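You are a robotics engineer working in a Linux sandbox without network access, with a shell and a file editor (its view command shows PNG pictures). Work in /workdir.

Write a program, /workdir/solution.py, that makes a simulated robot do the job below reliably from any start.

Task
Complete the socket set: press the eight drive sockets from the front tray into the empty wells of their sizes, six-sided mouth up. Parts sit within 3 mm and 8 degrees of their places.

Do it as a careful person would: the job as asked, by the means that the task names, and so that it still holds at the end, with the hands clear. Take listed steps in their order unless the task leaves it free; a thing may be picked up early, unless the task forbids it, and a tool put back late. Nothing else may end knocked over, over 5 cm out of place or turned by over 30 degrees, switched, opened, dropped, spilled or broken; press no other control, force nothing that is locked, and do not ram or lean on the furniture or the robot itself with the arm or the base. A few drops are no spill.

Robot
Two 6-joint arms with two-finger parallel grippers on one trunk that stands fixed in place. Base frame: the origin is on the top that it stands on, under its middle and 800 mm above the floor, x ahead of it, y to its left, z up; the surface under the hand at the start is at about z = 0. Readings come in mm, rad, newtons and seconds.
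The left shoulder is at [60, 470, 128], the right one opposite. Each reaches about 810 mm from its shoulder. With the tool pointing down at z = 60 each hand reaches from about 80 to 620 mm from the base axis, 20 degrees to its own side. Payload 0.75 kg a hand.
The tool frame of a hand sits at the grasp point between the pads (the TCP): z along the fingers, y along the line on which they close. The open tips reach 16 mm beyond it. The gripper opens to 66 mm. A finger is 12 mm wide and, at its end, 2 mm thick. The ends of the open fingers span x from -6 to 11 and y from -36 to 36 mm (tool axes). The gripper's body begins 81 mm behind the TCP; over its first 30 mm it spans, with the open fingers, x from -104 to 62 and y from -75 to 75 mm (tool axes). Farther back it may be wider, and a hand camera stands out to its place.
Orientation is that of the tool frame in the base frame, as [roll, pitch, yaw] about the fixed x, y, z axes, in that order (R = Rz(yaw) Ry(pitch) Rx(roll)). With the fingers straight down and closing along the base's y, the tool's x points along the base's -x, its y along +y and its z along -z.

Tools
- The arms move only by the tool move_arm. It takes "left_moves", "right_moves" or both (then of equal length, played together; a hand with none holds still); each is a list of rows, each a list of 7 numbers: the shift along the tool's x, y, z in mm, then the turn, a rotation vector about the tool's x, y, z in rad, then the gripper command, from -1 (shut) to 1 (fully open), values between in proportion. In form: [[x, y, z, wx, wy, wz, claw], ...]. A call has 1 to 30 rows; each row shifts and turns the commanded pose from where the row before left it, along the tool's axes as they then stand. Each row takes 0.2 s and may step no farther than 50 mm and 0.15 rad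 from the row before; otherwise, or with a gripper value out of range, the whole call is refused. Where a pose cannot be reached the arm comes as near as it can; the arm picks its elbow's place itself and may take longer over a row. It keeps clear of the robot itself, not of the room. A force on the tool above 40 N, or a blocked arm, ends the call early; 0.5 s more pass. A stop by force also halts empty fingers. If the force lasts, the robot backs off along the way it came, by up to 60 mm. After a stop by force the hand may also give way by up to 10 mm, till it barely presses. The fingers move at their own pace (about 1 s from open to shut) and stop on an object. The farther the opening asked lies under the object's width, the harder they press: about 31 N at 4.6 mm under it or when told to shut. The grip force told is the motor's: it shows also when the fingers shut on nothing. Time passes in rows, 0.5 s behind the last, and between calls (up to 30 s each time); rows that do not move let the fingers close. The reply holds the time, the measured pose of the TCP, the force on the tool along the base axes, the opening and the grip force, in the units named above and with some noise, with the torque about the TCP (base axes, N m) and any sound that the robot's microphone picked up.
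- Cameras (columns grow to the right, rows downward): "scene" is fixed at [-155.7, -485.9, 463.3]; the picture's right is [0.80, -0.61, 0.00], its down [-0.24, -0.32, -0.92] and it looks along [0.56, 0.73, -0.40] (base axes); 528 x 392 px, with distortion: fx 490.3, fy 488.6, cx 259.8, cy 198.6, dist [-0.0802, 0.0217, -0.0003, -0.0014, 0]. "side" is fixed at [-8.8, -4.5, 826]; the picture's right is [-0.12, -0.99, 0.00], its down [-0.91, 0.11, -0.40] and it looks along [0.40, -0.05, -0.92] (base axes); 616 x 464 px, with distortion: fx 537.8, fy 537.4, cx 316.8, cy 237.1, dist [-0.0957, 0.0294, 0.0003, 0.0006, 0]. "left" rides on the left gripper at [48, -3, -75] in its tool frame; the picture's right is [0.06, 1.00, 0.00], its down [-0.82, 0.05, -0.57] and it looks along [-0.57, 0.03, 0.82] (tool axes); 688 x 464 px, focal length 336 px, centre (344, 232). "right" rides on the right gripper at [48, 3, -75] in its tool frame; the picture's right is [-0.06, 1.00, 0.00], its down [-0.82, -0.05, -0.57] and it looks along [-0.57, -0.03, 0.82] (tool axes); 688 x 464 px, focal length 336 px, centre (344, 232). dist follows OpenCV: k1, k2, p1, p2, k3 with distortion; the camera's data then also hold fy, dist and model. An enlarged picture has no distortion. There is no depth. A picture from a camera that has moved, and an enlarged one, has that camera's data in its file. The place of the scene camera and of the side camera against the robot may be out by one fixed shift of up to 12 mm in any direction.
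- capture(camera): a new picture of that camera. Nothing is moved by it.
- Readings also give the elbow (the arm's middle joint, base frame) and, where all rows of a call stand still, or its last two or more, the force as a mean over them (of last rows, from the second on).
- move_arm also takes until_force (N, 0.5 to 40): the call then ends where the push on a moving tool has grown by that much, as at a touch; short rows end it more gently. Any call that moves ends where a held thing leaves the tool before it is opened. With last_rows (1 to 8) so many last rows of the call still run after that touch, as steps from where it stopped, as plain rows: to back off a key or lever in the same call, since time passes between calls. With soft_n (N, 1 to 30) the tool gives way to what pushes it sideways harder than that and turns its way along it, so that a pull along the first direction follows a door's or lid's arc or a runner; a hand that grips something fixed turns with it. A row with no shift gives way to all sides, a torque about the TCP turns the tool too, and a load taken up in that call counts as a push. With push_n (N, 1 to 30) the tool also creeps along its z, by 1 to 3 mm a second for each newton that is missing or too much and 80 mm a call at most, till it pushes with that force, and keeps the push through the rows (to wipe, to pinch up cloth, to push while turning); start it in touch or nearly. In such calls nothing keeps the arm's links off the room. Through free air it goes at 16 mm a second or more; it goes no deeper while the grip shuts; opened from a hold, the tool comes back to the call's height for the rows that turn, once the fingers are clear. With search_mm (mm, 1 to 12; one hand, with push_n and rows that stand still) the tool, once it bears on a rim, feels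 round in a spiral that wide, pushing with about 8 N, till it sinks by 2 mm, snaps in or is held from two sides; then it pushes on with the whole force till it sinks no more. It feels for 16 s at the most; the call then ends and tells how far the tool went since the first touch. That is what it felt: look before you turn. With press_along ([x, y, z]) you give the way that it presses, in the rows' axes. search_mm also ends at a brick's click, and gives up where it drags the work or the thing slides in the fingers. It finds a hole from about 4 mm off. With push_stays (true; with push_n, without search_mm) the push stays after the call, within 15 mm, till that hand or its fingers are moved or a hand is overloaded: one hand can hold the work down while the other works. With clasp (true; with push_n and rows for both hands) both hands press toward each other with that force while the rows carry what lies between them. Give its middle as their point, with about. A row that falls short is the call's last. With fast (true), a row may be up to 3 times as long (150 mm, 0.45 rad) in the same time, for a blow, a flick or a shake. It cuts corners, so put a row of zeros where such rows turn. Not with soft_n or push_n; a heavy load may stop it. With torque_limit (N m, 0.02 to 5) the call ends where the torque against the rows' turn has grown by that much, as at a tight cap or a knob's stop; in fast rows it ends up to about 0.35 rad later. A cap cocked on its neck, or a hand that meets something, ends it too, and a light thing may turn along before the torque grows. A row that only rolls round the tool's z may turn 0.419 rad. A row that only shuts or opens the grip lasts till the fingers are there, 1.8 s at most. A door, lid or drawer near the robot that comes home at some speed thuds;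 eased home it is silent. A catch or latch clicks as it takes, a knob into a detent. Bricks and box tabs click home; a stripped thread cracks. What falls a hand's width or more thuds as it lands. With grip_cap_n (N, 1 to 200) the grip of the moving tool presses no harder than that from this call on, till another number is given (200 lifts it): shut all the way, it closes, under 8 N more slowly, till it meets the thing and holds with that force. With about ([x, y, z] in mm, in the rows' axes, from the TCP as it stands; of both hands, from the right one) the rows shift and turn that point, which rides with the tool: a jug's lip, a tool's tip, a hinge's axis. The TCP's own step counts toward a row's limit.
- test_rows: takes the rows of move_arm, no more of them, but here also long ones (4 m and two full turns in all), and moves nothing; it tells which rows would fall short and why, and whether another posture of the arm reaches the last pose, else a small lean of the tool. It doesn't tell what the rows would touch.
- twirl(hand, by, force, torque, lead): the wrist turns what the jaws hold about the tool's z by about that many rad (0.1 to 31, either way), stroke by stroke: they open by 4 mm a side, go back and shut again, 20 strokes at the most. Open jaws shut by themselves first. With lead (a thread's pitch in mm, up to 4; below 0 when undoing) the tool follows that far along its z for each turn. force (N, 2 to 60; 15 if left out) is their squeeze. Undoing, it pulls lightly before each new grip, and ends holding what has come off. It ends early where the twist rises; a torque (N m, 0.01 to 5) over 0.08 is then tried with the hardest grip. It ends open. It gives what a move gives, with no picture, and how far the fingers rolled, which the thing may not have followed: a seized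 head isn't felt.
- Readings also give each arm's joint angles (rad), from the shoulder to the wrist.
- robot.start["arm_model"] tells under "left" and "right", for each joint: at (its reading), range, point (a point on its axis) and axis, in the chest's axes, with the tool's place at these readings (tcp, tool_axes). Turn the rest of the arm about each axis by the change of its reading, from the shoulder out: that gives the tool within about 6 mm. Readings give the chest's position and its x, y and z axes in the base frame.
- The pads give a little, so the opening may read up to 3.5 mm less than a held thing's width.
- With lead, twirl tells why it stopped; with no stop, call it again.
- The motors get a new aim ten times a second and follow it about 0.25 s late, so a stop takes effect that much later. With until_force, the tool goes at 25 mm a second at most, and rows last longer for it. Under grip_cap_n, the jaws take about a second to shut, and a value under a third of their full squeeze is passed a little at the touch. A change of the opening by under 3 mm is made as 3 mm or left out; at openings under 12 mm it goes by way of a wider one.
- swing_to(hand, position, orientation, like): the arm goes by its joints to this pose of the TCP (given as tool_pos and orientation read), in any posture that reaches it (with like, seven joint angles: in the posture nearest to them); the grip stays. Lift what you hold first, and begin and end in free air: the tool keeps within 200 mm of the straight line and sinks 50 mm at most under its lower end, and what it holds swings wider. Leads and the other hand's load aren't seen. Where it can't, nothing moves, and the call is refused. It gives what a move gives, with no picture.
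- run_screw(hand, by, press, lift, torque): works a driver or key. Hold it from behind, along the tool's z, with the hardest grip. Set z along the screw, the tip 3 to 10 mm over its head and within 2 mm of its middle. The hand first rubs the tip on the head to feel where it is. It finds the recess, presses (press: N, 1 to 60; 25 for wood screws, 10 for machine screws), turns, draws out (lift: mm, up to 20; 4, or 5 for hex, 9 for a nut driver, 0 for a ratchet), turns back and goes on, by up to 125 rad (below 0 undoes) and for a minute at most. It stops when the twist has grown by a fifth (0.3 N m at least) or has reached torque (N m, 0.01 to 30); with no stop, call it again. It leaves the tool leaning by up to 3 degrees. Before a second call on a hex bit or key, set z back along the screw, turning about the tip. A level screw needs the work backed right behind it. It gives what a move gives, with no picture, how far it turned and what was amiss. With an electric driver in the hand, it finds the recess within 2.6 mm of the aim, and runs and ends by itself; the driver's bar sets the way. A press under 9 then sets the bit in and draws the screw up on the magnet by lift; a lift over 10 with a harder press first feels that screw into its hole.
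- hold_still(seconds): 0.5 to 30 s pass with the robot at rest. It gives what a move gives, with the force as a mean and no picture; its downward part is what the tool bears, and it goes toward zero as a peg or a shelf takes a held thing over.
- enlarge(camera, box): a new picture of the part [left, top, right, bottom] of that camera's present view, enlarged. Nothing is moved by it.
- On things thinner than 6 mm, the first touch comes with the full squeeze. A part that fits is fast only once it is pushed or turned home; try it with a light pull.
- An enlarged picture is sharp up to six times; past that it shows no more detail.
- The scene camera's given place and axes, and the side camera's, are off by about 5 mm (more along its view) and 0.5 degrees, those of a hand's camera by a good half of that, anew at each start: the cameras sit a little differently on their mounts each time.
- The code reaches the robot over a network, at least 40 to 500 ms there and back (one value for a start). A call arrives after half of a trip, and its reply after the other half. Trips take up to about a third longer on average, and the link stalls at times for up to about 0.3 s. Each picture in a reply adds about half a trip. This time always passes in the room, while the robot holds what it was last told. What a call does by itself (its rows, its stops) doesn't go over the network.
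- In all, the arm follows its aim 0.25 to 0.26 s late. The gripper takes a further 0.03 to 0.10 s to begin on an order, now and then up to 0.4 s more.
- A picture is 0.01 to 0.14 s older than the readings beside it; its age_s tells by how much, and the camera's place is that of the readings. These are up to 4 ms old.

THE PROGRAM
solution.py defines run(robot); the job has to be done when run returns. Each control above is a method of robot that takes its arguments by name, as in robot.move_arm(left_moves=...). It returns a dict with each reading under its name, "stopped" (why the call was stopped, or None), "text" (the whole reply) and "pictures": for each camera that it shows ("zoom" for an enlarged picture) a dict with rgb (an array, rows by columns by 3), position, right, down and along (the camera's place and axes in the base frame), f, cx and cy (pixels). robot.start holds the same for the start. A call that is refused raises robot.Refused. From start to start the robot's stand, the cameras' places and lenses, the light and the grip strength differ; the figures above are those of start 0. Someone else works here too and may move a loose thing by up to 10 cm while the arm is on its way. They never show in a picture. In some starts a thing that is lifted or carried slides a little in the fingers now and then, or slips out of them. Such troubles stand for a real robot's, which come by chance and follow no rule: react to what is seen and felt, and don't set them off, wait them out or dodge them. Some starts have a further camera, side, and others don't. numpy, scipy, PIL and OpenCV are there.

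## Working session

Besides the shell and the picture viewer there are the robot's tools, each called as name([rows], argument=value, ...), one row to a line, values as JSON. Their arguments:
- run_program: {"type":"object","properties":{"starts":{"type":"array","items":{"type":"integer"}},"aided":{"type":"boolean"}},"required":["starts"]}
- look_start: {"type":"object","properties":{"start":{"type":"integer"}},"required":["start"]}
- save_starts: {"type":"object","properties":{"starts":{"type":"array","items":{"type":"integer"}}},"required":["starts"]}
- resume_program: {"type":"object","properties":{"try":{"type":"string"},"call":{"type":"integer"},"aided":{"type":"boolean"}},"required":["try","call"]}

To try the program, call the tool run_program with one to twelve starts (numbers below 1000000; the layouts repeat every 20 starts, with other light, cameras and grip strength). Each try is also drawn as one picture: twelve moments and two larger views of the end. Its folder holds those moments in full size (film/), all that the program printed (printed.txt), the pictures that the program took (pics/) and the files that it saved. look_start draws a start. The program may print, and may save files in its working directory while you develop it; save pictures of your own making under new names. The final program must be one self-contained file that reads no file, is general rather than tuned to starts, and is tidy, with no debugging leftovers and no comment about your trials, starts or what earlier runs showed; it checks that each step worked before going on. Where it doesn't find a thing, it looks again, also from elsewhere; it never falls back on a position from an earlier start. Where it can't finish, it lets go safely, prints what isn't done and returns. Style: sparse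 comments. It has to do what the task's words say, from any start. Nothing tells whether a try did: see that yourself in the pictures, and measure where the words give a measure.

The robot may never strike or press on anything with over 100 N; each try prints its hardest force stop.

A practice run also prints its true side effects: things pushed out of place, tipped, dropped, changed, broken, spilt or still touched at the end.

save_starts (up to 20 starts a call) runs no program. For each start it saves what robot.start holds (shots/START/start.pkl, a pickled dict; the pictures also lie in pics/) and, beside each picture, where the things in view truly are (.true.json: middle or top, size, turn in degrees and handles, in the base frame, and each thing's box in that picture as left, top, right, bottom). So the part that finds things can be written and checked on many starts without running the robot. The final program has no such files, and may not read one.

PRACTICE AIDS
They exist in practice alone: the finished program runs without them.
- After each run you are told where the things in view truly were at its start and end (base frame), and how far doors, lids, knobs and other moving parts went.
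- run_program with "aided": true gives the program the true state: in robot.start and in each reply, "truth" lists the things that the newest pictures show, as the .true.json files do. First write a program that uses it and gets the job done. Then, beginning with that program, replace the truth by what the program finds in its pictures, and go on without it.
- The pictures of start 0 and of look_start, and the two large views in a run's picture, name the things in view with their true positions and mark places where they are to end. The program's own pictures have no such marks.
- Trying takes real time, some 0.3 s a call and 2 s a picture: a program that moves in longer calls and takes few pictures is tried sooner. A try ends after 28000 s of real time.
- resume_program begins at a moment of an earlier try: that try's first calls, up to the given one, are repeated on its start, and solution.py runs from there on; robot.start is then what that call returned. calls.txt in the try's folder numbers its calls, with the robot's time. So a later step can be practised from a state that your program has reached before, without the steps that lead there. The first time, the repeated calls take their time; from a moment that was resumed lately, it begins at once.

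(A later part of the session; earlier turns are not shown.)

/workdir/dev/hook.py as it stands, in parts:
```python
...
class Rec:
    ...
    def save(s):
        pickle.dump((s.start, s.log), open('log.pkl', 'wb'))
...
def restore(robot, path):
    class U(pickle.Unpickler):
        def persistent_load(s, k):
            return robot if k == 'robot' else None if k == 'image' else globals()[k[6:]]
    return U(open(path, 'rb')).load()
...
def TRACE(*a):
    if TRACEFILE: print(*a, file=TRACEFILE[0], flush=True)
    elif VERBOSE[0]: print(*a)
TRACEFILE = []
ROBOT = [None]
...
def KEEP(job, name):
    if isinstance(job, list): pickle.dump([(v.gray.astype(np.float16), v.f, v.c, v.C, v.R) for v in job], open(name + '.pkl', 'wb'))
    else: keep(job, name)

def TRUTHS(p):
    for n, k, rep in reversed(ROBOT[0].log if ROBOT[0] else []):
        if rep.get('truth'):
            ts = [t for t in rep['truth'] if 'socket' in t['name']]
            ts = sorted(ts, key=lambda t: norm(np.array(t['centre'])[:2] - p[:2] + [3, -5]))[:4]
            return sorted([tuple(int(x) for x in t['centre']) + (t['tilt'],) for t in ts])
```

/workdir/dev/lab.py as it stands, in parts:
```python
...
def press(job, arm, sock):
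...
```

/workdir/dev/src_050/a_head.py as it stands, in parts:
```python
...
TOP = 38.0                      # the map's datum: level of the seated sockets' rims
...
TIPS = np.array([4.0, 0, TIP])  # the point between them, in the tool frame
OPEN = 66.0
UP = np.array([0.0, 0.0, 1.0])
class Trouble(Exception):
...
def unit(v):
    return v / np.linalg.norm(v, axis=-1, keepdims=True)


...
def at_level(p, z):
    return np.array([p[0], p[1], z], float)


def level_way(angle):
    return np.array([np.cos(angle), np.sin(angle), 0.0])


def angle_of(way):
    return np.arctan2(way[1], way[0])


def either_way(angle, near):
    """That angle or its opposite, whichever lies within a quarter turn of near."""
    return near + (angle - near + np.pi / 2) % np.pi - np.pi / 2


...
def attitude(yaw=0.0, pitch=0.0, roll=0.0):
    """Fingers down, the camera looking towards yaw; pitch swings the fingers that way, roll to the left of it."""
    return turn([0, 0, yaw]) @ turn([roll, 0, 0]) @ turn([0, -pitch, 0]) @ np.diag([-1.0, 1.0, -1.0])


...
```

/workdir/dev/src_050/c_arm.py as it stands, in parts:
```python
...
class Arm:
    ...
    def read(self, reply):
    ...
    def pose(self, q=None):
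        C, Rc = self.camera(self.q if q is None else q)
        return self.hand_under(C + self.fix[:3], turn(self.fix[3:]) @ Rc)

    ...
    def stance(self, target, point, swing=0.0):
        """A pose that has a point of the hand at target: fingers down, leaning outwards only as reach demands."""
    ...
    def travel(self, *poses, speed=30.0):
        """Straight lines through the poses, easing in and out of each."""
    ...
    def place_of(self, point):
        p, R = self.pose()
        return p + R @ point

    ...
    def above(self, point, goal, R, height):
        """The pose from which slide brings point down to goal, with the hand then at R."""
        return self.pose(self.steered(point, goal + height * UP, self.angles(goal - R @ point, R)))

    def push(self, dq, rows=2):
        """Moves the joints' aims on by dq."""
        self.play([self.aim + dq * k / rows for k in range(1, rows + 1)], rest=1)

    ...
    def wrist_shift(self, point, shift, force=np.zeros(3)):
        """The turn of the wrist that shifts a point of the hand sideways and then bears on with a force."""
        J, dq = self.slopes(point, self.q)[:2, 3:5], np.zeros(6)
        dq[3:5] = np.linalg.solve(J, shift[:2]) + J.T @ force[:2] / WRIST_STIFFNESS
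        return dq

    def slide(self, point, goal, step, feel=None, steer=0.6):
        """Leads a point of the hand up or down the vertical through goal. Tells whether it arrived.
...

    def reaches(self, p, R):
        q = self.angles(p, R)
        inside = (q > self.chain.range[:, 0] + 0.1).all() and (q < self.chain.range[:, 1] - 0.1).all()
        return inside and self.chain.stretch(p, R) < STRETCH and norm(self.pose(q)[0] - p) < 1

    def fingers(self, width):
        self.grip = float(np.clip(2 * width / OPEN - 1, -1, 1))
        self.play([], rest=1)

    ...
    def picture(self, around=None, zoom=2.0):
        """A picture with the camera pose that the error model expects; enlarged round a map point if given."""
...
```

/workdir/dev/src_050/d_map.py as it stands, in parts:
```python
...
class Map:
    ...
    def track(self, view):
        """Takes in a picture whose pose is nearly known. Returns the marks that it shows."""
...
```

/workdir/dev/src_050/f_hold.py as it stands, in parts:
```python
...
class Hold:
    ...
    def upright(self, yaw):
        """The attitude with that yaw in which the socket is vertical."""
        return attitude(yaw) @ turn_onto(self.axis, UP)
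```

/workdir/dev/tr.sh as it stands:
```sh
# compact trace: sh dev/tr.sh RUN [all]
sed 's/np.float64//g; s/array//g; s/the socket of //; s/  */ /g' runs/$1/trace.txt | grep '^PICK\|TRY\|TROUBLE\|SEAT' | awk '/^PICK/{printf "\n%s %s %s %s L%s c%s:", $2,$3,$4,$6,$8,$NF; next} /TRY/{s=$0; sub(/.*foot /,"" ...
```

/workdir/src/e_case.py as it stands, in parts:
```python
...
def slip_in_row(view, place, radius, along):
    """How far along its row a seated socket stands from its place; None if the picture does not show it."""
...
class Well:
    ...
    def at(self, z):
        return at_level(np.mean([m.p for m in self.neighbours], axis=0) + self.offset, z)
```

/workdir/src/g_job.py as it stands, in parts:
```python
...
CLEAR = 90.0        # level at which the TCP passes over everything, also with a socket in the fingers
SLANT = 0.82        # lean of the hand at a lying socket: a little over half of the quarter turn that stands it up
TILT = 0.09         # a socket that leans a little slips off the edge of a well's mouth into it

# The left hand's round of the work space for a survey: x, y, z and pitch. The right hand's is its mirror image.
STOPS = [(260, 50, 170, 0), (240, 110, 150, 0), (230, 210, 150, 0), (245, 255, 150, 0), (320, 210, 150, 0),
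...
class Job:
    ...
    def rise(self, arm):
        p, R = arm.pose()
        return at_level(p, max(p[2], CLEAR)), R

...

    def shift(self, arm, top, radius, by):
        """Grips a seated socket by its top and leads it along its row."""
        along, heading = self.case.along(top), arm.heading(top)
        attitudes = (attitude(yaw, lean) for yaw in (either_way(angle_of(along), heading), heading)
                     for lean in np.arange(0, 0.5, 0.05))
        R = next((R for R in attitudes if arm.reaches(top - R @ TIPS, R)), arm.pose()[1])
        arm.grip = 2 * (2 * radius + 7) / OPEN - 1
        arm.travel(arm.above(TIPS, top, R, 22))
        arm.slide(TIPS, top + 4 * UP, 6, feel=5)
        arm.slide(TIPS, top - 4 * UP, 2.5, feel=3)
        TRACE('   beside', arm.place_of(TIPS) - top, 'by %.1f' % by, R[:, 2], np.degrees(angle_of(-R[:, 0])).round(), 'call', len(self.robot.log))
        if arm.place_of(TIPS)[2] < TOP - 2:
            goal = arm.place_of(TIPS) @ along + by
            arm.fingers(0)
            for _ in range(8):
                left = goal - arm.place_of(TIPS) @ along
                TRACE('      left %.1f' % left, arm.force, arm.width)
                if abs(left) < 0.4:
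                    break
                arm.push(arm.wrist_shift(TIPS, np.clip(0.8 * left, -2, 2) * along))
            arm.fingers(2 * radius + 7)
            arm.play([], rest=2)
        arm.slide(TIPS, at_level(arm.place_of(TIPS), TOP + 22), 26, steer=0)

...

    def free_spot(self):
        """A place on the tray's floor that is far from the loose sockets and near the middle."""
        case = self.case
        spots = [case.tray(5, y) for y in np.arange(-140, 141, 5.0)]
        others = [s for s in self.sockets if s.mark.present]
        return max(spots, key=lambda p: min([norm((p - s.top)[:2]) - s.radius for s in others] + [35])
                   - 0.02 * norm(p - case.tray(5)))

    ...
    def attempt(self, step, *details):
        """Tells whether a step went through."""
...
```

```bash
cd /workdir; awk '/DISPLACE/{p=1} p' runs/055_start56/trace.txt | sed 's/np.float64//g; s/array//g' | cut -c1-150 | grep -v "left "; cat > dev/w4.py <<'E'
import pickle,sys,glob
for run in sys.argv[1:]:
    start,log=pickle.load(open('runs/%s/log.pkl'%run,'rb'))
    last=None
    for i,(n,k,rep) in enumerate([(0,0,start)]+log):
        for t in rep.get('truth') or []:
            if t['name']=='spinner handle':
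                now=(t['centre'],t.get('turn'),t.get('tilt'))
                if now!=last: print(run,i,rep.get('clock'),now)
                last=now
E
python dev/w4.py 052_start56 055_start56 | head -30
```

```text
DISPLACE [218.91 224.17   0.  ] 5
      z 56.9 off [-0.2  0.4] rub 0.8 [-0.2 -0.3  1.4] [-1. 20. -1.  1.  2.  3.]
      z 49.7 off [-0.4  1. ] rub 0.8 [-0.5  0.3  1.4] [ 1. 16. -2. -0.  0.  5.]
      z 42.8 off [-0.3  0.7] rub 0.8 [-0.6  0.9  1.3] [ 1. 13. -2.  1.  0.  1.]
      z 41.0 off [ 0.5 -0.5] rub 0.8 [ 0.  -0.1  1.6] [ 1. 16. -3.  2.  5.  1.]
      z 38.5 off [0.1 0.1] rub 0.8 [-2.5  2.1  4.9] [ 1. 16. -3.  1.  4.  2.]
   beside [0.05 0.14 0.46] by 5.0 [ 0.  0. -1.] 0.0 call 73
      z 57.8 off [ 0.4 -0.3] rub 0.8 [ 2.5 -3.1 -1.4] [-0. -4. -1.  4.  6. -1.]
  ALIGN [(1.1), (1.3), (0.0)] [(214, 220, 26, 0), (229, 220, 26, 0), (243, 220, 26, 0), (257, 220, 26, 0)] call 76
RESULT True
DISPLACE [218.89 224.24   0.  ] -4
      z 53.9 off [0.2 0.5] rub 0.8 [ 1.  -0.2  2.8] [ 1. 12. -1.  2.  6.  2.]
      z 46.8 off [-0.4  1.4] rub 0.8 [-0.5  0.3  0.5] [ 2. 10. -3.  3.  4.  3.]
      z 42.3 off [0.1 0.6] rub 0.8 [-0.2  0.2  0.2] [ 2. 11. -4.  4.  6.  4.]
      z 40.6 off [0.  0.5] rub 0.8 [0.4 0.9 1.5] [ 2. 14. -4.  5.  4.  4.]
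      z 38.6 off [ 0.8 -0.4] rub 0.8 [-0.4  2.8  4.3] [ 4. 14. -2.  4.  4.  5.]
   beside [ 0.77 -0.45  0.63] by -4.0 [ 0.  0. -1.] 0.0 call 85
      z 56.2 off [-0.1 -0.1] rub 0.8 [ 2.9 -2.5 -2.1] [  1. -10.  -1.   7.   8.   0.]
  ALIGN [(1.0), (1.3), (-0.0)] [(214, 220, 26, 0), (229, 220, 26, 0), (243, 220, 26, 0), (257, 220, 26, 0)] call 88
RESULT True
DISPLACE [450.75 102.94   0.  ] 4
      z 42.3 off [-0.4  1. ] rub 0.8 [ 1.3 -0.3  2.4] [ 6.  7.  2. -2.  2. -5.]
      z 34.9 off [-2.   2.5] rub 0.8 [-5.2  6.  -1.2] [ 5. -1.  2.  1. -6. -5.]
      z 33.8 off [-1.6  1.9] rub 0.8 [-1.8  2.3  7.8] [  5.   8.   2.   1. -11.  -5.]
   beside [-1.55  1.86 -4.19] by 4.0 [ 0.  0. -1.] -90.0 call 95
      z 44.3 off [ -4.7 -12.6] rub 0.8 [ 1.5 -1.6 -2.6] [  3. -25.  -5.  -2.  -2.  -1.]
      z 61.2 off [ -4.1 -13.4] rub 0.8 [ 3.  -3.4 -1.8] [  3. -26.   1.  -2.  -4.   3.]
  ALIGN [(0.4), (0.1), None] [(458, 65, 23, 0), (459, 97, 23, 0), (460, 125, 23, 0), (460, 150, 25, 0)] call 110
RESULT True
DISPLACE [450.75  35.39   0.  ] -4
      z 40.6 off [-1.4  1. ] rub 0.8 [-6.9  8.2 -1.1] [-5. -2. -4.  0. -4. -7.]
      z 40.1 off [ 0.5 -0.9] rub 0.8 [-6.3  6.4  4. ] [-4.  8.  2. -2. -3. -5.]
   beside [ 0.49 -0.9   2.05] by -4.0 [ 0.   -0.15 -0.99] -90.0 call 116
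      z 54.2 off [-0.1 -0. ] rub 0.8 [ 7.7 -8.4  0. ] [ -4. -25.  -0.  -2.   2.  -5.]
  ALIGN [(-0.4), (0.0), (-0.3)] [(458, 30, 23, 0), (458, 65, 23, 0), (459, -2, 23, 0), (459, 97, 23, 0)] call 119
RESULT True
052_start56 2 5.8 ([385.0, 93.0, 24.0], None, 90)
055_start56 0 351.6 ([385.0, 93.0, 24.0], None, 90)
055_start56 97 486.9 ([386.0, 93.0, 24.0], None, 90)
055_start56 98 488.2 ([387.0, 93.0, 24.0], None, 90)
```

```bash
cd /workdir; python - <<'E'
p='src/g_job.py'
s=open(p).read()
old=s[s.index("    def shift(self, arm, top, radius, by):"):s.index("    def free_spot(self):")]
new='''    def press(self, arm, top, radius, force, shift=None):
        """Bears on a socket's rim with both fingertips, and may lead it sideways so. Returns the rim's level."""
        lean = np.arccos(-arm.pose()[1][2, 2])
        tips = TIPS + [5 * min(lean / 0.15, 1), 0, 0]
        arm.fingers(2 * radius - 5)
        arm.slide(tips, top + 4 * UP, 6, feel=5)
        arm.slide(tips, top - 5 * UP, 3 if shift is None else 1.5, feel=force, steer=0.3)
        touch = arm.place_of(tips)
        if shift is not None:
            TRACE('   touch', touch - top, arm.force, 'shift', shift, 'call', len(self.robot.log))
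            arm.lead(tips, shift)
        arm.slide(tips, at_level(arm.place_of(tips), TOP + 22), 26, steer=0)
        return touch[2]

    def align(self, arm, well):
        """Brings a well's socket and its neighbours back if they have slid along the row. Tells whether it sits true."""
        along = self.case.along(well.at(0))
        posts = [(well.at(TOP), well.takes[0])] + [(mark.p, mark.outer) for mark in well.neighbours]
        for k in range(6):
            arm.fingers(2 * well.takes[0] + 7)
            view = arm.picture(well.at(TOP), 2.0)
            self.map.track(view)
            slips = [slip_in_row(view, place, radius, along) for place, radius in posts]
            TRACE('  ALIGN', [s and round(s, 1) for s in slips], TRUTHS(well.at(0)), 'call', len(self.robot.log))
            astray = [(*post, slip) for post, slip in zip(posts, slips) if slip and abs(slip) > 1.6]
            if slips[0] is None or not astray or k == 5:
                return slips[0] is not None and abs(slips[0]) < 2.2
            place, radius, slip = astray[0]
            self.press(arm, place + slip * along, radius, 2, -slip * along)

    def seat(self, arm, well):
        """Presses the socket in a well home, and checks it."""
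        arm.slide(TIPS, at_level(arm.place_of(TIPS), TOP + 20), 24, steer=0)
        for force in (8, 16, 26):
            level = self.press(arm, well.at(TOP), well.takes[0], force)
            TRACE('  SEAT level %.1f' % level)
            if level < TOP + 1.5 and self.align(arm, well):
                well.filled, self.missing = True, self.missing - 1
                return
        raise Trouble('a socket did not go home in its well')

'''
s=s.replace(old,new)
open(p,'w').write(s)
p='src/c_arm.py'
s=open(p).read()
s=s.replace('''    def reaches(self, p, R):''','''    def lead(self, point, shift):
        """Moves a point of the hand sideways against light friction, and then takes the strain off the wrist."""
        way, goal = unit(shift), self.place_of(point) + shift
        for _ in range(8):
            left = (goal - self.place_of(point)) @ way
            TRACE('      left %.1f' % left, self.place_of(point) - goal, self.force, (1e3 * (self.aim - self.q)).round())
            if left < 0.4:
                break
            self.push(self.wrist_shift(point, min(left, 1.5) * way))
        self.push((self.q - self.aim) * [0, 0, 0, 1, 1, 0])
        TRACE('      eased', self.place_of(point) - goal, self.force)

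    def reaches(self, p, R):''')
open(p,'w').write(s)
E
cat > dev/sh1.py <<'E'
def run(robot):
    TRACEFILE.append(open('trace.txt', 'w'))
    robot = ROBOT[0] = Rec(robot)
    try:
        job = restore(robot, '/workdir/runs/052_start56/pick247.job')
        global KEEP; KEEP = lambda *a: None
        done = [w for w in job.wells if w.filled]
        small = min(job.wells, key=lambda w: w.radius)
        job.attempt(job.next_step, [w for w in job.wells if not w.filled])
        arm = job.arms[0]
        for well, by, fresh in ((small, 5, 0), (small, -4, 0), (small, 5, 1), (done[0], 4, 1)):
            TRACE('DISPLACE', well.at(0), by)
            if fresh:
                R = arm.stance(well.at(TOP), np.array([4.0, 0, 40]))
                arm.travel(job.rise(arm), (at_level(R[0], CLEAR), R[1]), R)
                job.map.track(arm.picture())
            job.press(arm, well.at(TOP), well.takes[0], 2, by * job.case.along(well.at(0)))
            TRACE('RESULT', job.align(arm, well))
    finally:
        robot.save()
E
sh dev/mk.sh dev/sh1.py; python -c "import solution"
```

```text
(no output)
```

resume_program(try="052_start56", call=247, aided=true)

```text
start 56: the program ran to its end; ended at 725 s after 305 calls; force stops 0; side effects: none; picture: runs/056_start56/film.png
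truly, at the start (base frame, mm): three-eighths drive socket middle [261.0, 108.0, 23.0], turned -90.0 degrees; three-eighths drive socket middle [260.0, -64.0, 23.0], turned -90.0 degrees; three-eighths drive socket middle [260.0, 22.0, 23.0], turned 83.0 degrees; three-eighths drive socket middle [279.0, 151.0, 21.0], turned 83.0 degrees; three-eighths drive socket middle [260.0, -150.0, 21.0], turned 78.0 degrees; three-eighths drive socket middle [278.0, -21.0, 21.0], turned 87.0 degrees; quarter drive socket middle [279.0, 65.0, 20.0], turned 80.0 degrees; quarter drive socket middle [270.0, -116.0, 20.0], turned -9.0 degrees; small ratchet release button middle [352.0, 163.0, 36.0], slid to -0.0 (shut 0.0, open 2.0); small ratchet reversing lever middle [351.0, 144.0, 36.0], turned to -24.0 degrees (shut -24.0, open 24.0); small ratchet middle [352.0, 102.0, 30.0], turned -90.0 degrees; quarter drive socket middle [329.0, 220.0, 26.0], turned -42.0 degrees; quarter drive socket middle [310.0, 220.0, 26.0], turned 89.0 degrees; quarter drive socket middle [351.0, 218.0, 26.0], turned 150.0 degrees; large ratchet release button middle [421.0, 166.0, 36.0], slid to -0.0 (shut 0.0, open 2.0); large ratchet reversing lever middle [419.0, 142.0, 36.0], turned to -24.0 degrees (shut -24.0, open 24.0)
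truly, at the end (base frame, mm): three-eighths drive socket middle [458.0, 29.0, 23.0], turned -120.0 degrees; three-eighths drive socket middle [458.0, 97.0, 23.0], turned -115.0 degrees; three-eighths drive socket middle [260.0, 22.0, 23.0], turned 83.0 degrees; three-eighths drive socket middle [279.0, 151.0, 21.0], turned 83.0 degrees; three-eighths drive socket middle [260.0, -150.0, 21.0], turned 78.0 degrees; three-eighths drive socket middle [278.0, -21.0, 21.0], turned 87.0 degrees; quarter drive socket middle [279.0, 65.0, 20.0], turned 80.0 degrees; quarter drive socket middle [228.0, 220.0, 26.0], turned 56.0 degrees; large ratchet middle [420.0, 81.0, 28.0], turned -90.0 degrees; three-eighths drive socket middle [460.0, 125.0, 23.0], turned -61.0 degrees; three-eighths drive socket middle [458.0, 65.0, 23.0], turned 46.0 degrees; large ratchet reversing lever middle [419.0, 142.0, 36.0], turned to -24.0 degrees (shut -24.0, open 24.0); three-eighths drive socket middle [460.0, 151.0, 25.0], turned -99.0 degrees; large ratchet release button middle [421.0, 166.0, 36.0], slid to -0.0 (shut 0.0, open 2.0); spinner handle middle [385.0, 93.0, 24.0], turned -102.0 degrees; three-eighths drive deep socket middle [548.0, 84.0, 28.0], turned -90.0 degrees
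truly, parts that move: small ratchet release button slides from 0 (shut) to 2 (open) mm: -0 at the start, -0 to -0 on the way, -0 at the end; small ratchet reversing lever turns from -24 (shut) to 24 (open) degrees: -24 at the start, -24 to -24 on the way, -24 at the end; large ratchet release button slides from 0 (shut) to 2 (open) mm: -0 at the start, -0 to -0 on the way, -0 at the end; large ratchet reversing lever turns from -24 (shut) to 24 (open) degrees: -24 at the start, -24 to -24 on the way, -24 at the end
```

```bash
cd /workdir; d=$(ls -d runs/056*); awk '/SEAT/{p=1} p' $d/trace.txt | grep -v "^      z" | sed 's/np.float64//g; s/array//g; s/  */ /g' | cut -c1-150
```

```text
 SEAT level 38.1
 ALIGN [(-0.5), (-0.1), (-0.1)] [(214, 220, 26, 0), (228, 220, 26, 0), (242, 220, 26, 0), (257, 220, 26, 0)] call 53
DISPLACE [218.92 224.11 0. ] 5
 touch [ 1.56 -1.83 0.44] [0.5 0. 5.4] shift [ 5. 0.01 -0. ] call 60
 left 5.0 [-5. -0.01 0. ] [0.5 0. 5.4] [-1. 13. 6. 6. -0. -2.]
 left 4.8 [-4.85 -0.05 -0.1 ] [-1.5 1.2 5.1] [-0. 13. 5. -3. -1. -1.]
 left 1.9 [-1.93 0.13 0.53] [ 0.8 -2.3 4.2] [-1. 12. 5. 6. -1. -5.]
 left 1.8 [-1.83 -0.16 0.22] [-1.1 -0.3 4.2] [-1. 12. 4. -1. 1. -5.]
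 left 0.2 [-0.22 -0.55 -0.17] [-0.6 -1.5 1.4] [-1. 10. 3. -1. 4. -5.]
 eased [-0.17 -0.19 -0.79] [-0.4 0.2 0.8]
 ALIGN [(-0.3), (2.9), (-0.1)] [(214, 220, 26, 0), (228, 220, 26, 0), (245, 220, 26, 0), (259, 220, 26, 0)] call 68
 touch [ 0.78 -0.3 0.44] [-1.2 0. 6.7] shift [-2.95 -0. 0. ] call 77
 left 2.9 [2.95 0. 0. ] [-1.2 0. 6.7] [-0. 17. 2. 6. 1. -5.]
 left 2.4 [ 2.45 -0.24 -0.09] [-0.1 0.7 7.6] [-1. 17. 3. 14. 2. -5.]
 left 2.0 [ 2. -0.78 -0.09] [0.3 0.6 8.7] [-0. 15. 6. 17. 1. -5.]
 left 1.2 [ 1.2 -0.88 0.05] [0.1 2.1 9.6] [ 4. 15. 9. 12. -0. 4.]
 left 0.2 [ 0.19 -0.95 0.18] [0.7 1. 9.7] [ 4. 16. 10. 14. -1. 0.]
 eased [ 0.64 -1.24 0.13] [ 0. -0.6 7.7]
 ALIGN [(-0.3), (3.3), (-0.1)] [(214, 220, 26, 0), (228, 220, 26, 0), (245, 220, 26, 0), (260, 220, 26, 0)] call 85
 touch [ 0.41 -0.35 0.55] [-0.6 1.9 7.3] shift [-3.27 -0. 0. ] call 93
 left 3.3 [3.27 0. 0. ] [-0.6 1.9 7.3] [ 1. 16. 4. 9. -2. -8.]
 left 2.7 [ 2.7 -0.36 -0.07] [-1.2 2.2 9.2] [ 1. 16. 4. 15. -0. -4.]
 left 2.4 [ 2.44 -0.67 -0.19] [-0.4 1. 7.7] [ 1. 16. 5. 21. 1. -5.]
 left 1.2 [ 1.21 -0.93 -0.14] [0.9 0.6 8.2] [ 3. 15. 8. 18. -1. 2.]
 left -0.1 [-0.09 -1.28 0.06] [1.2 1.6 9.3] [ 5. 16. 11. 12. -2. 4.]
 eased [ 0.43 -0.98 0.07] [-1.1 0.4 8.2]
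 ALIGN [(-0.3), (3.1), (-0.1)] [(214, 220, 26, 0), (228, 220, 26, 0), (245, 220, 26, 0), (260, 220, 26, 0)] call 101
 touch [-0.02 -0.78 0.58] [-1.1 2.1 8.6] shift [-3.14 -0. 0. ] call 108
 left 3.1 [3.14 0. 0. ] [-1.1 2.1 8.6] [ 4. 15. 6. -1. -2. 2.]
 left 2.8 [ 2.81 -0.06 -0.13] [-1. 2.7 10.5] [ 4. 15. 6. 7. -1. 3.]
 left 1.8 [ 1.83 0.06 -0.09] [-0.6 3.4 6.8] [ 4. 15. 8. 8. -3. 4.]
 left 1.8 [ 1.75 0.01 -0.17] [-0.4 2.8 10.2] [ 4. 14. 8. 17. -1. 2.]
 left 0.7 [ 0.74 -0.36 -0.27] [ 0.9 3.3 10.4] [ 4. 14. 9. 20. -1. 0.]
 left -1.0 [-1.03 -0.32 -0.01] [-0.2 2.4 10. ] [ 5. 14. 13. 11. -8. 2.]
 eased [-0.9 -0.12 -0.01] [-0.1 1.5 8.7]
 ALIGN [(-0.3), (3.6), (-0.1)] [(214, 220, 26, 0), (228, 220, 26, 0), (246, 220, 26, 0), (260, 220, 26, 0)] call 117
 touch [-0.08 0.42 0.72] [-2.7 2.7 6.6] shift [-3.61 -0. 0. ] call 123
 left 3.6 [3.61 0. 0. ] [-2.7 2.7 6.6] [ 3. 12. 9. 2. -5. 0.]
 left 3.4 [ 3.37 -0.55 -0.3 ] [0.4 2. 7.6] [ 2. 10. 9. 11. -3. -1.]
 left 2.2 [ 2.16 -0.8 -0.2 ] [-0.7 2.4 7.9] [ 2. 11. 11. 12. -4. -1.]
 left 1.7 [ 1.74 -1.02 -0.18] [0.2 1. 7.7] [ 2. 11. 11. 18. -2. -3.]
 left 0.7 [ 0.66 -1.26 -0.12] [0.3 1.3 9.4] [ 3. 12. 12. 18. -1. -1.]
 left -1.1 [-1.12 -1.32 0.01] [0. 0.4 7. ] [ 2. 12. 14. 11. -7. -1.]
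 eased [-1.14 -1.33 0.04] [ 0.7 -1.7 7.8]
 ALIGN [(-0.4), (3.6), (-0.1)] [(214, 220, 26, 0), (228, 220, 26, 0), (246, 220, 26, 0), (260, 220, 26, 0)] call 132
 touch [ 0.22 -0.12 0.65] [-0.4 0.6 5. ] shift [-3.62 -0. 0. ] call 139
 left 3.6 [3.62 0. 0. ] [-0.4 0.6 5. ] [-1. 15. 6. -0. -5. -1.]
 left 3.7 [ 3.67 -0.03 -0.07] [-1.1 3. 6. ] [-3. 11. 9. 11. -9. -3.]
 left 3.7 [ 3.65 -1.06 -0.25] [-0.2 0.3 7.7] [ -3. 11. 9. 19. -3. -10.]
 left 1.8 [ 1.76 -2.01 -0.46] [0. 0.7 8. ] [ -3. 12. 11. 16. -1. -10.]
 left 0.7 [ 0.67 -2.1 -0.41] [-0.8 0.4 9.2] [-2. 10. 14. 15. -5. -5.]
 left 0.5 [ 0.53 -2.22 -0.48] [-0.1 1.3 7.9] [-2. 10. 14. 18. -4. -5.]
 left 0.4 [ 0.4 -2.02 -0.41] [0.3 1.7 8. ] [-2. 10. 15. 20. -5. -5.]
 left -0.4 [-0.36 -2.15 -0.45] [0.6 0.6 9.8] [ 1. 12. 14. 14. -3. -5.]
 eased [ 1.12 -2.01 -0.36] [ 1.7 -1.1 5. ]
 ALIGN [(-0.4), (3.4), (-0.1)] [(214, 220, 26, 0), (228, 220, 26, 0), (246, 220, 26, 0), (260, 220, 26, 0)] call 150
RESULT True
DISPLACE [218.78 224.18 0. ] -4
 touch [ 0.55 -0.3 0.33] [-1.5 2.7 7.2] shift [-4. -0. 0.] call 156
 left 4.0 [4. 0. 0.] [-1.5 2.7 7.2] [-0. 12. 9. 1. -5. -0.]
 left 3.5 [ 3.49 -1.22 -0.2 ] [-1.3 2.8 6.8] [ 0. 10. 12. 5. -2. -0.]
 left 3.1 [ 3.12 -1.47 -0.2 ] [0.6 0.7 8.3] [-0. 10. 12. 11. 0. -0.]
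 left 3.2 [ 3.21 -1.48 -0.17] [1.5 0.2 8.6] [ 1. 7. 16. 18. -3. -0.]
 left 3.2 [ 3.19 -1.57 -0.4 ] [1.4 0.7 9.6] [ 6. 8. 15. 18. 2. -0.]
 left 2.9 [ 2.92 -1.54 -0.28] [2.7 0. 7.6] [10. 9. 16. 19. 4. -0.]
 left 2.8 [ 2.76 -1.57 -0.29] [ 4. -0.5 6.4] [13. 9. 18. 21. 5. 0.]
 left 0.5 [ 0.54 -0.41 -0.39] [ 2.8 -0.2 7.2] [15. 9. 18. 16. -1. 1.]
 eased [ 0.31 -0.3 -0.35] [ 1.2 -0.2 6.3]
 ALIGN [(0.5), (3.2), (-0.1)] [(214, 220, 26, 0), (229, 220, 26, 0), (246, 220, 26, 0), (260, 220, 26, 0)] call 168
 touch [-1.69 -0.44 -0.28] [-1.5 1.7 7. ] shift [-3.2 -0. 0. ] call 174
 left 3.2 [3.2 0. 0. ] [-1.5 1.7 7. ] [ 3. 10. 10. -1. -2. -0.]
 left 3.1 [3.09 0.71 0.08] [-1. 3.2 6.2] [ 3. 9. 11. 9. -5. 1.]
 left 2.0 [ 2.03 0.63 -0.03] [0.6 2.4 5.6] [ 3. 9. 12. 12. -6. 0.]
 left 1.2 [ 1.21 -0.3 -0.06] [-1. 2.6 7.7] [ 2. 8. 14. 14. -5. -0.]
 left 0.2 [ 0.24 -0.89 -0.06] [0.5 0.8 6.7] [ 2. 8. 15. 16. -3. -3.]
 eased [ 0.11 -0.82 -0.06] [-0.1 1.5 4.8]
 ALIGN [(0.6), (3.5), (-0.1)] [(214, 220, 26, 0), (229, 220, 26, 0), (246, 220, 26, 0), (260, 220, 26, 0)] call 182
 touch [ 0.04 -0.86 0.24] [-2.7 1.9 10.1] shift [-3.49 -0. 0. ] call 189
 left 3.5 [3.49 0. 0. ] [-2.7 1.9 10.1] [-4. 13. 11. 6. -3. -5.]
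 left 3.1 [ 3.11 -0.67 0.05] [-0.8 0.1 9.8] [-4. 14. 11. 13. 1. -5.]
 left 2.1 [ 2.15 -1.02 0.25] [-0.6 2.1 10.9] [-4. 13. 15. 14. -3. -2.]
 left 1.0 [ 0.97 -0.94 0.19] [0.3 1.4 8.4] [-4. 11. 18. 15. -7. -3.]
 left 1.0 [ 1. -1.08 -0.01] [ 0.8 1.3 10.7] [-3. 11. 17. 20. -4. -4.]
 left 0.6 [ 0.58 -0.96 0.06] [-0.6 2.9 10.5] [ 2. 11. 19. 15. -5. -4.]
 left 0.3 [ 0.28 -0.89 0.1 ] [0.4 2. 9.6] [ 2. 11. 20. 16. -6. -4.]
 eased [1.64 0.03 0.29] [1. 0.8 8.1]
 ALIGN [(0.6), (3.5), (-0.1)] [(214, 220, 26, 0), (229, 220, 26, 0), (246, 220, 26, 0), (260, 220, 26, 0)] call 199
 touch [-0.16 -0.15 0.3 ] [-2.1 1.5 7.7] shift [-3.54 -0. 0. ] call 205
 left 3.5 [3.54 0. 0. ] [-2.1 1.5 7.7] [-3. 10. 13. 6. -3. -1.]
 left 2.9 [ 2.87 -0.6 -0.04] [-1.1 1.5 8.2] [-4. 9. 14. 11. -2. -3.]
 left 2.2 [ 2.22 -1. -0.08] [0.3 0.4 8.7] [-3. 9. 15. 15. -0. -3.]
 left 0.6 [ 0.6 -1.83 0.13] [ 0.3 -0.7 8.4] [-2. 8. 20. 10. -4. 1.]
 left 0.6 [ 0.61 -1.86 0.07] [ 1.5 -2.2 9.7] [-2. 8. 20. 14. -3. 1.]
 left 0.2 [ 0.2 -1.64 -0.01] [ 0. -0.1 9.6] [-2. 9. 20. 15. -3. -0.]
 eased [ 0.21 -1.42 0.13] [-1.7 0.9 6.6]
 ALIGN [(0.6), (3.7), (-0.1)] [(214, 220, 26, 0), (229, 220, 26, 0), (246, 220, 26, 0), (260, 220, 26, 0)] call 214
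 touch [-0.13 1.32 -0.79] [-3.5 3.2 8.5] shift [-3.66 -0. 0. ] call 220
 left 3.7 [3.66 0. 0. ] [-3.5 3.2 8.5] [ -2. 14. 15. 2. -11. -1.]
 left 3.6 [ 3.63 -0.05 -0.07] [-1.5 2.9 8.9] [ -2. 13. 15. 12. -10. 0.]
 left 3.6 [ 3.56 -0.14 -0.05] [-0.5 0.7 10.9] [-0. 14. 16. 17. -8. -1.]
 left 3.6 [ 3.59 -0.22 -0.16] [-0.5 2. 12.7] [ 3. 14. 16. 21. -5. 0.]
 left 2.8 [ 2.82 -0.29 0.02] [1.3 2.8 9.9] [ 4. 14. 18. 21. -7. 1.]
 left 0.9 [ 0.86 -0.63 0.2 ] [ 1.4 2.6 11.3] [ 4. 14. 21. 17. -11. 2.]
 left 0.7 [ 0.7 -0.46 0.19] [ 1.7 3.6 11.7] [ 4. 14. 22. 21. -12. 1.]
 left 0.3 [ 0.3 -0.57 0.25] [ 1.8 3.5 10.8] [ 6. 14. 23. 21. -12. 2.]
 eased [ 1.25 0.05 -0.01] [ 3. -0.9 6.2]
 ALIGN [(0.6), (2.8), (-0.1)] [(214, 220, 26, 0), (229, 220, 26, 0), (245, 220, 26, 0), (260, 220, 26, 0)] call 231
 touch [-0.51 0.35 0.62] [-2.9 2.4 10. ] shift [-2.79 -0. 0. ] call 236
 left 2.8 [2.79 0. 0. ] [-2.9 2.4 10. ] [-0. 12. 14. 2. -5. -3.]
 left 2.9 [ 2.86 -0.03 0.06] [-2.3 3.8 11.5] [-1. 11. 15. 11. -5. -3.]
 left 2.7 [ 2.7 -0.03 0.1 ] [-0.6 3.6 9.5] [-1. 11. 15. 20. -4. -3.]
 left 0.2 [ 0.21 -0.05 0.02] [-0.9 2.9 6.9] [ 1. 9. 21. 8. -12. -2.]
 eased [1.13 1.64 0.29] [-0.5 1.1 6. ]
 ALIGN [(0.6), (3.0), (-0.1)] [(214, 220, 26, 0), (229, 220, 26, 0), (245, 220, 26, 0), (260, 220, 26, 0)] call 243
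RESULT True
DISPLACE [218.72 224.19 0. ] 5
 touch [ 0.18 -0.09 0.72] [-1.2 0.6 4.6] shift [ 5. 0.01 -0. ] call 251
 left 5.0 [-5. -0.01 0. ] [-1.2 0.6 4.6] [-5. 7. 14. 3. -1. -8.]
 left 5.2 [-5.19 0.08 0.01] [-2.7 2.8 4.2] [-5. 7. 14. -5. -6. -8.]
 left 4.7 [-4.69 0.36 -0.01] [-3. 2.7 5.9] [ -5. 6. 14. -9. -10. -6.]
 left 3.5 [-3.52 -0.51 -0.18] [-2.4 -0.2 7. ] [ -5. 6. 15. -13. -8. -1.]
 left 1.4 [-1.38 -0.3 0.3 ] [-2.8 -0.9 9.1] [ -7. 7. 16. -7. -11. -1.]
 left 0.9 [-0.87 -0.63 0.29] [-3.5 2.3 8.5] [ -7. 6. 17. -13. -13. 0.]
 left -0.1 [ 0.09 -1.19 0.42] [-2.7 0.5 11. ] [ -7. 7. 17. -13. -11. -2.]
 eased [-0.68 -0.7 0.34] [-1.4 1.6 6.2]
 ALIGN [(2.7), (3.2), (0.0)] [(214, 220, 26, 0), (231, 220, 26, 0), (245, 220, 26, 0), (260, 220, 26, 0)] call 261
 touch [0.43 0.71 0.19] [-3.4 3.6 5.8] shift [-2.71 -0. 0. ] call 266
 left 2.7 [2.71 0. 0. ] [-3.4 3.6 5.8] [ -4. 8. 17. 3. -12. -4.]
 left 2.5 [ 2.47 -0.19 -0.02] [-0.8 2.9 6.9] [-2. 7. 17. 5. -8. -1.]
 left 1.8 [ 1.83 0.5 -0.08] [-1.2 3.1 7.4] [ 1. 7. 17. 7. -8. -1.]
 left 1.0 [ 0.98 0.2 -0.02] [0. 2.8 6. ] [ 0. 6. 18. 11. -6. -3.]
 left 1.0 [ 0.98 -0.06 0.09] [0.7 1.1 5.5] [ 0. 6. 19. 14. -4. -5.]
 left 0.6 [ 0.56 -0.07 0.02] [2.8 0.5 6.1] [ 0. 6. 19. 16. -2. -7.]
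 left 0.3 [ 0.32 -0.06 -0.06] [2.3 1.7 7.3] [ 5. 6. 18. 10. -0. -1.]
 eased [ 0.45 0.19 -0.12] [1.4 1.3 4.5]
 ALIGN [(1.8), None, (0.1)] [(214, 220, 26, 0), (230, 220, 26, 0), (245, 220, 26, 0), (260, 220, 26, 0)] call 276
 touch [-1.09 0.9 0.54] [-3. 2.5 9.2] shift [-1.83 -0. 0. ] call 281
 left 1.8 [1.83 0. 0. ] [-3. 2.5 9.2] [-4. 10. 10. -2. -4. -5.]
 left 1.8 [1.78 0.11 0.01] [-2.7 1.9 7.3] [-4. 6. 14. 4. -7. -5.]
 left 1.7 [ 1.72 -0.08 0.07] [-0.5 1. 7.2] [-1. 6. 15. 6. -2. -4.]
 left 0.7 [0.72 0.09 0. ] [0.8 1.7 4.4] [-1. 6. 15. 10. -1. -5.]
 left -0.7 [-0.65 0.36 0.09] [0.5 2.7 3.5] [-1. 6. 15. 7. -4. -5.]
 eased [-0.89 0.95 0.18] [0.3 0.5 2.4]
 ALIGN [(-0.5), None, (0.1)] [(214, 220, 26, 0), (228, 220, 26, 0), (245, 220, 26, 0), (260, 220, 26, 0)] call 289
RESULT True
DISPLACE [450.53 102.93 0. ] 4
 touch [-1.8 0.34 0.11] [-7. 5.1 4.5] shift [ 0. -4. 0.] call 295
 left 4.0 [-0. 4. 0.] [-7. 5.1 4.5] [ -4. -2. 39. -8. -23. 0.]
 left 3.9 [-0.12 3.95 0.07] [-5. 3.9 8.1] [ -4. -3. 40. -4. -28. -1.]
 left 3.4 [0.18 3.36 0.15] [-5.1 6. 6.3] [ -4. -5. 44. 1. -34. -5.]
 left 3.2 [0.32 3.2 0.29] [-5.5 6. 7.6] [ -5. -4. 44. 7. -38. -5.]
 left 2.0 [1.56 2.04 0.18] [-1.9 3. 7.5] [ -0. -6. 46. 2. -37. -4.]
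 left 0.1 [3.05 0.11 0.18] [ 0.2 -0.5 11.3] [ -1. -7. 49. 6. -33. -4.]
 eased [0.48 2.2 0.07] [-0.4 0. 4. ]
 ALIGN [(-0.4), None, (0.1)] [(458, 65, 23, 0), (458, 97, 23, 0), (460, 125, 23, 0), (460, 151, 25, 0)] call 305
RESULT True
```

```bash
cd /workdir; python - <<'E'
p='src/g_job.py'
s=open(p).read()
old=s[s.index("    def press(self, arm, top, radius, force, shift=None):"):s.index("    def free_spot(self):")]
new='''    def nudge(self, arm, top, radius, shift):
        """Dips a corner of the shut fingers into a seated socket's mouth, and leads the socket along its row."""
        corner, heading = TIPS + [5, 0, 0], arm.heading(top)
        yaw = either_way(angle_of(shift), heading)
        if not arm.reaches(top - attitude(yaw, HOOK) @ corner, attitude(yaw, HOOK)):
            yaw = heading
        dip = top - 0.28 * radius * level_way(yaw)
        arm.grip = -1.0
        arm.travel(arm.above(corner, dip, attitude(yaw, HOOK), 22))
        self.map.track(arm.picture())
        arm.slide(corner, dip + 3 * UP, 5, feel=5)
        arm.slide(corner, dip - 5 * UP, 1.5, feel=2)
        TRACE('   dipped', arm.place_of(corner) - dip, arm.force, 'shift', shift, 'call', len(self.robot.log))
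        arm.lead(corner, dip + shift, unit(shift))
        arm.slide(corner, at_level(arm.place_of(corner), TOP + 4), 3, steer=0.3)
        arm.slide(corner, at_level(arm.place_of(corner), TOP + 22), 20, steer=0)

    def align(self, arm, well):
        """Brings back what has slid along the row: a well's socket or its neighbours. Tells whether it sits true."""
        along = self.case.along(well.at(0))
        posts = [(well.at(TOP), well.takes[0])] + [(mark.p, mark.outer) for mark in well.neighbours]
        for k in range(5):
            arm.fingers(2 * well.takes[0] + 7)
            view = arm.picture(well.at(TOP), 2.0)
            self.map.track(view)
            slips = [slip_in_row(view, place, radius, along) for place, radius in posts]
            TRACE('  ALIGN', [s and round(s, 1) for s in slips], TRUTHS(well.at(0)), 'call', len(self.robot.log))
            astray = [(*post, slip) for post, slip in zip(posts, slips) if slip and abs(slip) > 1.8]
            if slips[0] is None or not astray or k == 4:
                return slips[0] is not None and abs(slips[0]) < 2.5
            place, radius, slip = astray[0]
            self.nudge(arm, place + slip * along, radius, -slip * along)

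    def seat(self, arm, well):
        """Presses the socket in a well home with both fingertips on its rim, and checks it."""
        arm.slide(TIPS, at_level(arm.place_of(TIPS), TOP + 20), 24, steer=0)
        for force in (8, 16, 26):
            lean = np.arccos(-arm.pose()[1][2, 2])
            tips = TIPS + [5 * min(lean / 0.15, 1), 0, 0]
            arm.fingers(2 * well.takes[0] - 5)
            arm.slide(tips, well.at(TOP + 4), 6, feel=5)
            arm.slide(tips, well.at(TOP - 5), 3, feel=force, steer=0.3)
            level = arm.place_of(tips)[2]
            arm.slide(tips, at_level(arm.place_of(tips), TOP + 22), 26, steer=0)
            TRACE('  SEAT level %.1f' % level)
            if level < TOP + 1.5 and self.align(arm, well):
                well.filled, self.missing = True, self.missing - 1
                return
        raise Trouble('a socket did not go home in its well')

'''
s=s.replace(old,new)
s=s.replace('''slips off the edge of a well's mouth into it
''','''slips off the edge of a well's mouth into it
HOOK = 0.45         # lean of the hand at which a corner of the fingers catches in a socket's mouth
''')
open(p,'w').write(s)
p='src/c_arm.py'
s=open(p).read()
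old=s[s.index("    def lead(self, point, shift):"):s.index("    def reaches(self, p, R):")]
s=s.replace(old,'''    def lead(self, point, goal, way):
        """Moves a point of the hand one way up to goal against light friction, then takes the strain off the wrist."""
        for _ in range(8):
            left = (goal - self.place_of(point)) @ way
            TRACE('      left %.1f' % left, self.place_of(point) - goal, self.force, (1e3 * (self.aim - self.q)).round())
            if left < 0.4:
                break
            self.push(self.wrist_shift(point, min(left, 1.5) * way))
        self.push((self.q - self.aim) * [0, 0, 0, 0.7, 0.7, 0])
        TRACE('      eased', self.place_of(point) - goal, self.force)

''')
open(p,'w').write(s)
E
cat > dev/sh1.py <<'E'
def run(robot):
    TRACEFILE.append(open('trace.txt', 'w'))
    robot = ROBOT[0] = Rec(robot)
    try:
        job = restore(robot, '/workdir/runs/052_start56/pick247.job')
        global KEEP; KEEP = lambda *a: None
        small = min(job.wells, key=lambda w: w.radius)
        job.attempt(job.next_step, [w for w in job.wells if not w.filled])
        arm, along = job.arms[0], job.case.along(small.at(0))
        a, b = small.neighbours
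        for place, r, by in ((small.at(TOP), small.takes[0], 4), (small.at(TOP), small.takes[0], -3), (a.p, a.outer, 3), (b.p, b.outer, -3)):
            TRACE('DISPLACE', place, by)
            job.nudge(arm, place.copy(), r, by * along)
            TRACE('RESULT', job.align(arm, small))
    finally:
        robot.save()
E
sh dev/mk.sh dev/sh1.py; python -c "import solution"
```

```text
(no output)
```

resume_program(try="052_start56", call=247, aided=true)

```text
start 56: the program ran to its end; ended at 599 s after 202 calls; force stops 0; side effects: none; picture: runs/057_start56/film.png
truly, at the start (base frame, mm): three-eighths drive socket middle [261.0, 108.0, 23.0], turned -90.0 degrees; three-eighths drive socket middle [260.0, -64.0, 23.0], turned -90.0 degrees; three-eighths drive socket middle [260.0, 22.0, 23.0], turned 83.0 degrees; three-eighths drive socket middle [279.0, 151.0, 21.0], turned 83.0 degrees; three-eighths drive socket middle [260.0, -150.0, 21.0], turned 78.0 degrees; three-eighths drive socket middle [278.0, -21.0, 21.0], turned 87.0 degrees; quarter drive socket middle [279.0, 65.0, 20.0], turned 80.0 degrees; quarter drive socket middle [270.0, -116.0, 20.0], turned -9.0 degrees; small ratchet release button middle [352.0, 163.0, 36.0], slid to -0.0 (shut 0.0, open 2.0); small ratchet reversing lever middle [351.0, 144.0, 36.0], turned to -24.0 degrees (shut -24.0, open 24.0); small ratchet middle [352.0, 102.0, 30.0], turned -90.0 degrees; quarter drive socket middle [329.0, 220.0, 26.0], turned -42.0 degrees; quarter drive socket middle [310.0, 220.0, 26.0], turned 89.0 degrees; quarter drive socket middle [351.0, 218.0, 26.0], turned 150.0 degrees; large ratchet release button middle [421.0, 166.0, 36.0], slid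 to -0.0 (shut 0.0, open 2.0); large ratchet reversing lever middle [419.0, 142.0, 36.0], turned to -24.0 degrees (shut -24.0, open 24.0)
truly, at the end (base frame, mm): three-eighths drive socket middle [458.0, 29.0, 23.0], turned -120.0 degrees; three-eighths drive socket middle [458.0, 97.0, 23.0], turned -115.0 degrees; three-eighths drive socket middle [260.0, 22.0, 23.0], turned 83.0 degrees; three-eighths drive socket middle [279.0, 151.0, 21.0], turned 83.0 degrees; three-eighths drive socket middle [260.0, -150.0, 21.0], turned 78.0 degrees; three-eighths drive socket middle [278.0, -21.0, 21.0], turned 87.0 degrees; quarter drive socket middle [279.0, 65.0, 20.0], turned 80.0 degrees; quarter drive socket middle [229.0, 220.0, 26.0], turned 62.0 degrees; quarter drive socket middle [214.0, 220.0, 26.0], turned 101.0 degrees; quarter drive socket middle [242.0, 220.0, 26.0], turned 45.0 degrees; quarter drive socket middle [258.0, 220.0, 26.0], turned -104.0 degrees; quarter drive socket middle [274.0, 220.0, 26.0], turned 90.0 degrees; flange nut middle [260.0, 282.0, 23.0], turned -90.0 degrees; quarter drive socket middle [291.0, 220.0, 26.0], turned 88.0 degrees; wide stud washer middle [260.0, 282.0, 19.0], turned -90.0 degrees; quarter drive socket middle [310.0, 220.0, 26.0], turned 89.0 degrees
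truly, parts that move: small ratchet release button slides from 0 (shut) to 2 (open) mm: -0 at the start, -0 to -0 on the way, -0 at the end; small ratchet reversing lever turns from -24 (shut) to 24 (open) degrees: -24 at the start, -24 to -24 on the way, -24 at the end; large ratchet release button slides from 0 (shut) to 2 (open) mm: -0 at the start, -0 to -0 on the way, -0 at the end; large ratchet reversing lever turns from -24 (shut) to 24 (open) degrees: -24 at the start, -24 to -24 on the way, -24 at the end
```

```bash
cd /workdir; d=$(ls -d runs/057*); awk '/SEAT/{p=1} p' $d/trace.txt | grep -v "^      z\|      left" | sed 's/np.float64//g; s/array//g; s/  */ /g' | cut -c1-150
```

```text
 SEAT level 38.1
 ALIGN [(-0.5), (-0.1), (-0.1)] [(214, 220, 26, 0), (228, 221, 26, 0), (242, 220, 26, 0), (257, 220, 26, 0)] call 47
DISPLACE [218.95 224.1 38. ] 4
 dipped [ 0.91 -0. -1.8 ] [-1. 3.7 5.2] shift [ 4. 0. -0.] call 58
 eased [-0.11 -0.81 -0.84] [-0.8 -0.4 1.5]
 ALIGN [(-0.2), (-0.1), (-0.1)] [(214, 220, 26, 0), (228, 221, 26, 0), (242, 220, 26, 0), (257, 220, 26, 0)] call 69
RESULT True
DISPLACE [218.95 224.1 38. ] -3
 dipped [ 1.36 -1.44 -2.49] [-0.8 3.8 7.9] shift [-3. -0. 0.] call 82
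 eased [ 1.16 -1.66 -2.59] [ 0.3 2.7 11.9]
 ALIGN [(3.2), (1.6), (-0.0)] [(214, 220, 26, 0), (231, 220, 26, 0), (244, 220, 26, 0), (257, 220, 26, 0)] call 98
 dipped [ 0.77 -0.06 -2.42] [-0.7 3.3 8.3] shift [-3.25 -0. 0. ] call 111
 eased [ 0.33 -0.79 -2.8 ] [ 1.7 2.5 11.1]
 ALIGN [(0.9), (2.1), (-0.0)] [(214, 220, 26, 0), (229, 220, 26, 0), (244, 220, 26, 0), (258, 220, 26, 0)] call 125
 dipped [ 1.34 -1.07 -2.96] [-1.7 4.6 8. ] shift [-2.09 -0. 0. ] call 138
 eased [-0.06 -1.2 -3.12] [ 2.3 1.8 10.6]
 ALIGN [(0.9), (-0.6), (-0.1)] [(214, 220, 26, 0), (229, 220, 26, 0), (241, 220, 26, 0), (258, 220, 26, 0)] call 154
RESULT True
DISPLACE [232.99 224.14 38.01] 3
 dipped [-0.38 -0.29 -2.65] [-1.4 2.2 4.3] shift [ 3. 0. -0.] call 165
 eased [-0.09 0.49 -2.08] [ 1. 0. -0.7]
 ALIGN [(0.9), (-0.2), (-0.0)] [(214, 220, 26, 0), (229, 220, 26, 0), (242, 220, 26, 0), (258, 220, 26, 0)] call 175
RESULT True
DISPLACE [204.89 223.93 38.04] -3
 dipped [ 1.14 -0.24 -1.69] [-1.1 4.4 11. ] shift [-3. -0. 0.] call 187
 eased [ 1.28 -1.39 -1.91] [ 2.6 2.3 12.1]
 ALIGN [(0.9), (-0.2), (0.2)] [(214, 220, 26, 0), (229, 220, 26, 0), (242, 220, 26, 0), (258, 220, 26, 0)] call 202
RESULT True
```

```bash
cd /workdir; python - <<'E'
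p='src/g_job.py'
s=open(p).read()
old=s[s.index("    def nudge(self, arm, top, radius, shift):"):s.index("    def align(self, arm, well):")]
new='''    def nudge(self, arm, top, radius, shift):
        """Leads a seated socket along its row. The fingertips rest flat on its rim, which keeps it upright."""
        R = attitude(either_way(angle_of(shift), arm.heading(top)))
        if not arm.reaches(top - R @ TIPS, R):
            return
        arm.grip = 2 * (2 * radius - 5) / OPEN - 1
        arm.travel(arm.above(TIPS, top, R, 22))
        self.map.track(arm.picture())
        arm.slide(TIPS, top + 3 * UP, 5, feel=5)
        arm.slide(TIPS, top - 5 * UP, 1.5, feel=2)
        TRACE('   dipped', arm.place_of(TIPS) - top, arm.force, 'shift', shift, 'call', len(self.robot.log))
        arm.lead(TIPS, shift)
        arm.slide(TIPS, at_level(arm.place_of(TIPS), TOP + 22), 26, steer=0)

'''
s=s.replace(old,new)
s=s.replace('''HOOK = 0.45         # lean of the hand at which a corner of the fingers catches in a socket's mouth
''','')
open(p,'w').write(s)
p='src/c_arm.py'
s=open(p).read()
old=s[s.index("    def lead(self, point, goal, way):"):s.index("    def reaches(self, p, R):")]
s=s.replace(old,'''    def lead(self, point, shift):
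        """Moves a point of the hand sideways against light friction, then takes the strain off the wrist."""
        way, goal = unit(shift), self.place_of(point) + shift
        for _ in range(8):
            left = (goal - self.place_of(point)) @ way
            TRACE('      left %.1f' % left, self.place_of(point) - goal, self.force, (1e3 * (self.aim - self.q)).round())
            if left < 0.4:
                break
            self.push(self.wrist_shift(point, min(left, 1.5) * way))
        self.push((self.q - self.aim) * [0, 0, 0, 0.7, 0.7, 0])
        TRACE('      eased', self.place_of(point) - goal, self.force)

''')
open(p,'w').write(s)
E
sed -i 's/for place, r, by in .*/for place, r, by in ((small.at(TOP), small.takes[0], 5), (small.at(TOP), small.takes[0], 7), (a.p, a.outer, 5), (small.at(TOP), small.takes[0], -4)):/' dev/sh1.py
sh dev/mk.sh dev/sh1.py; python -c "import solution"
```

```text
(no output)
```

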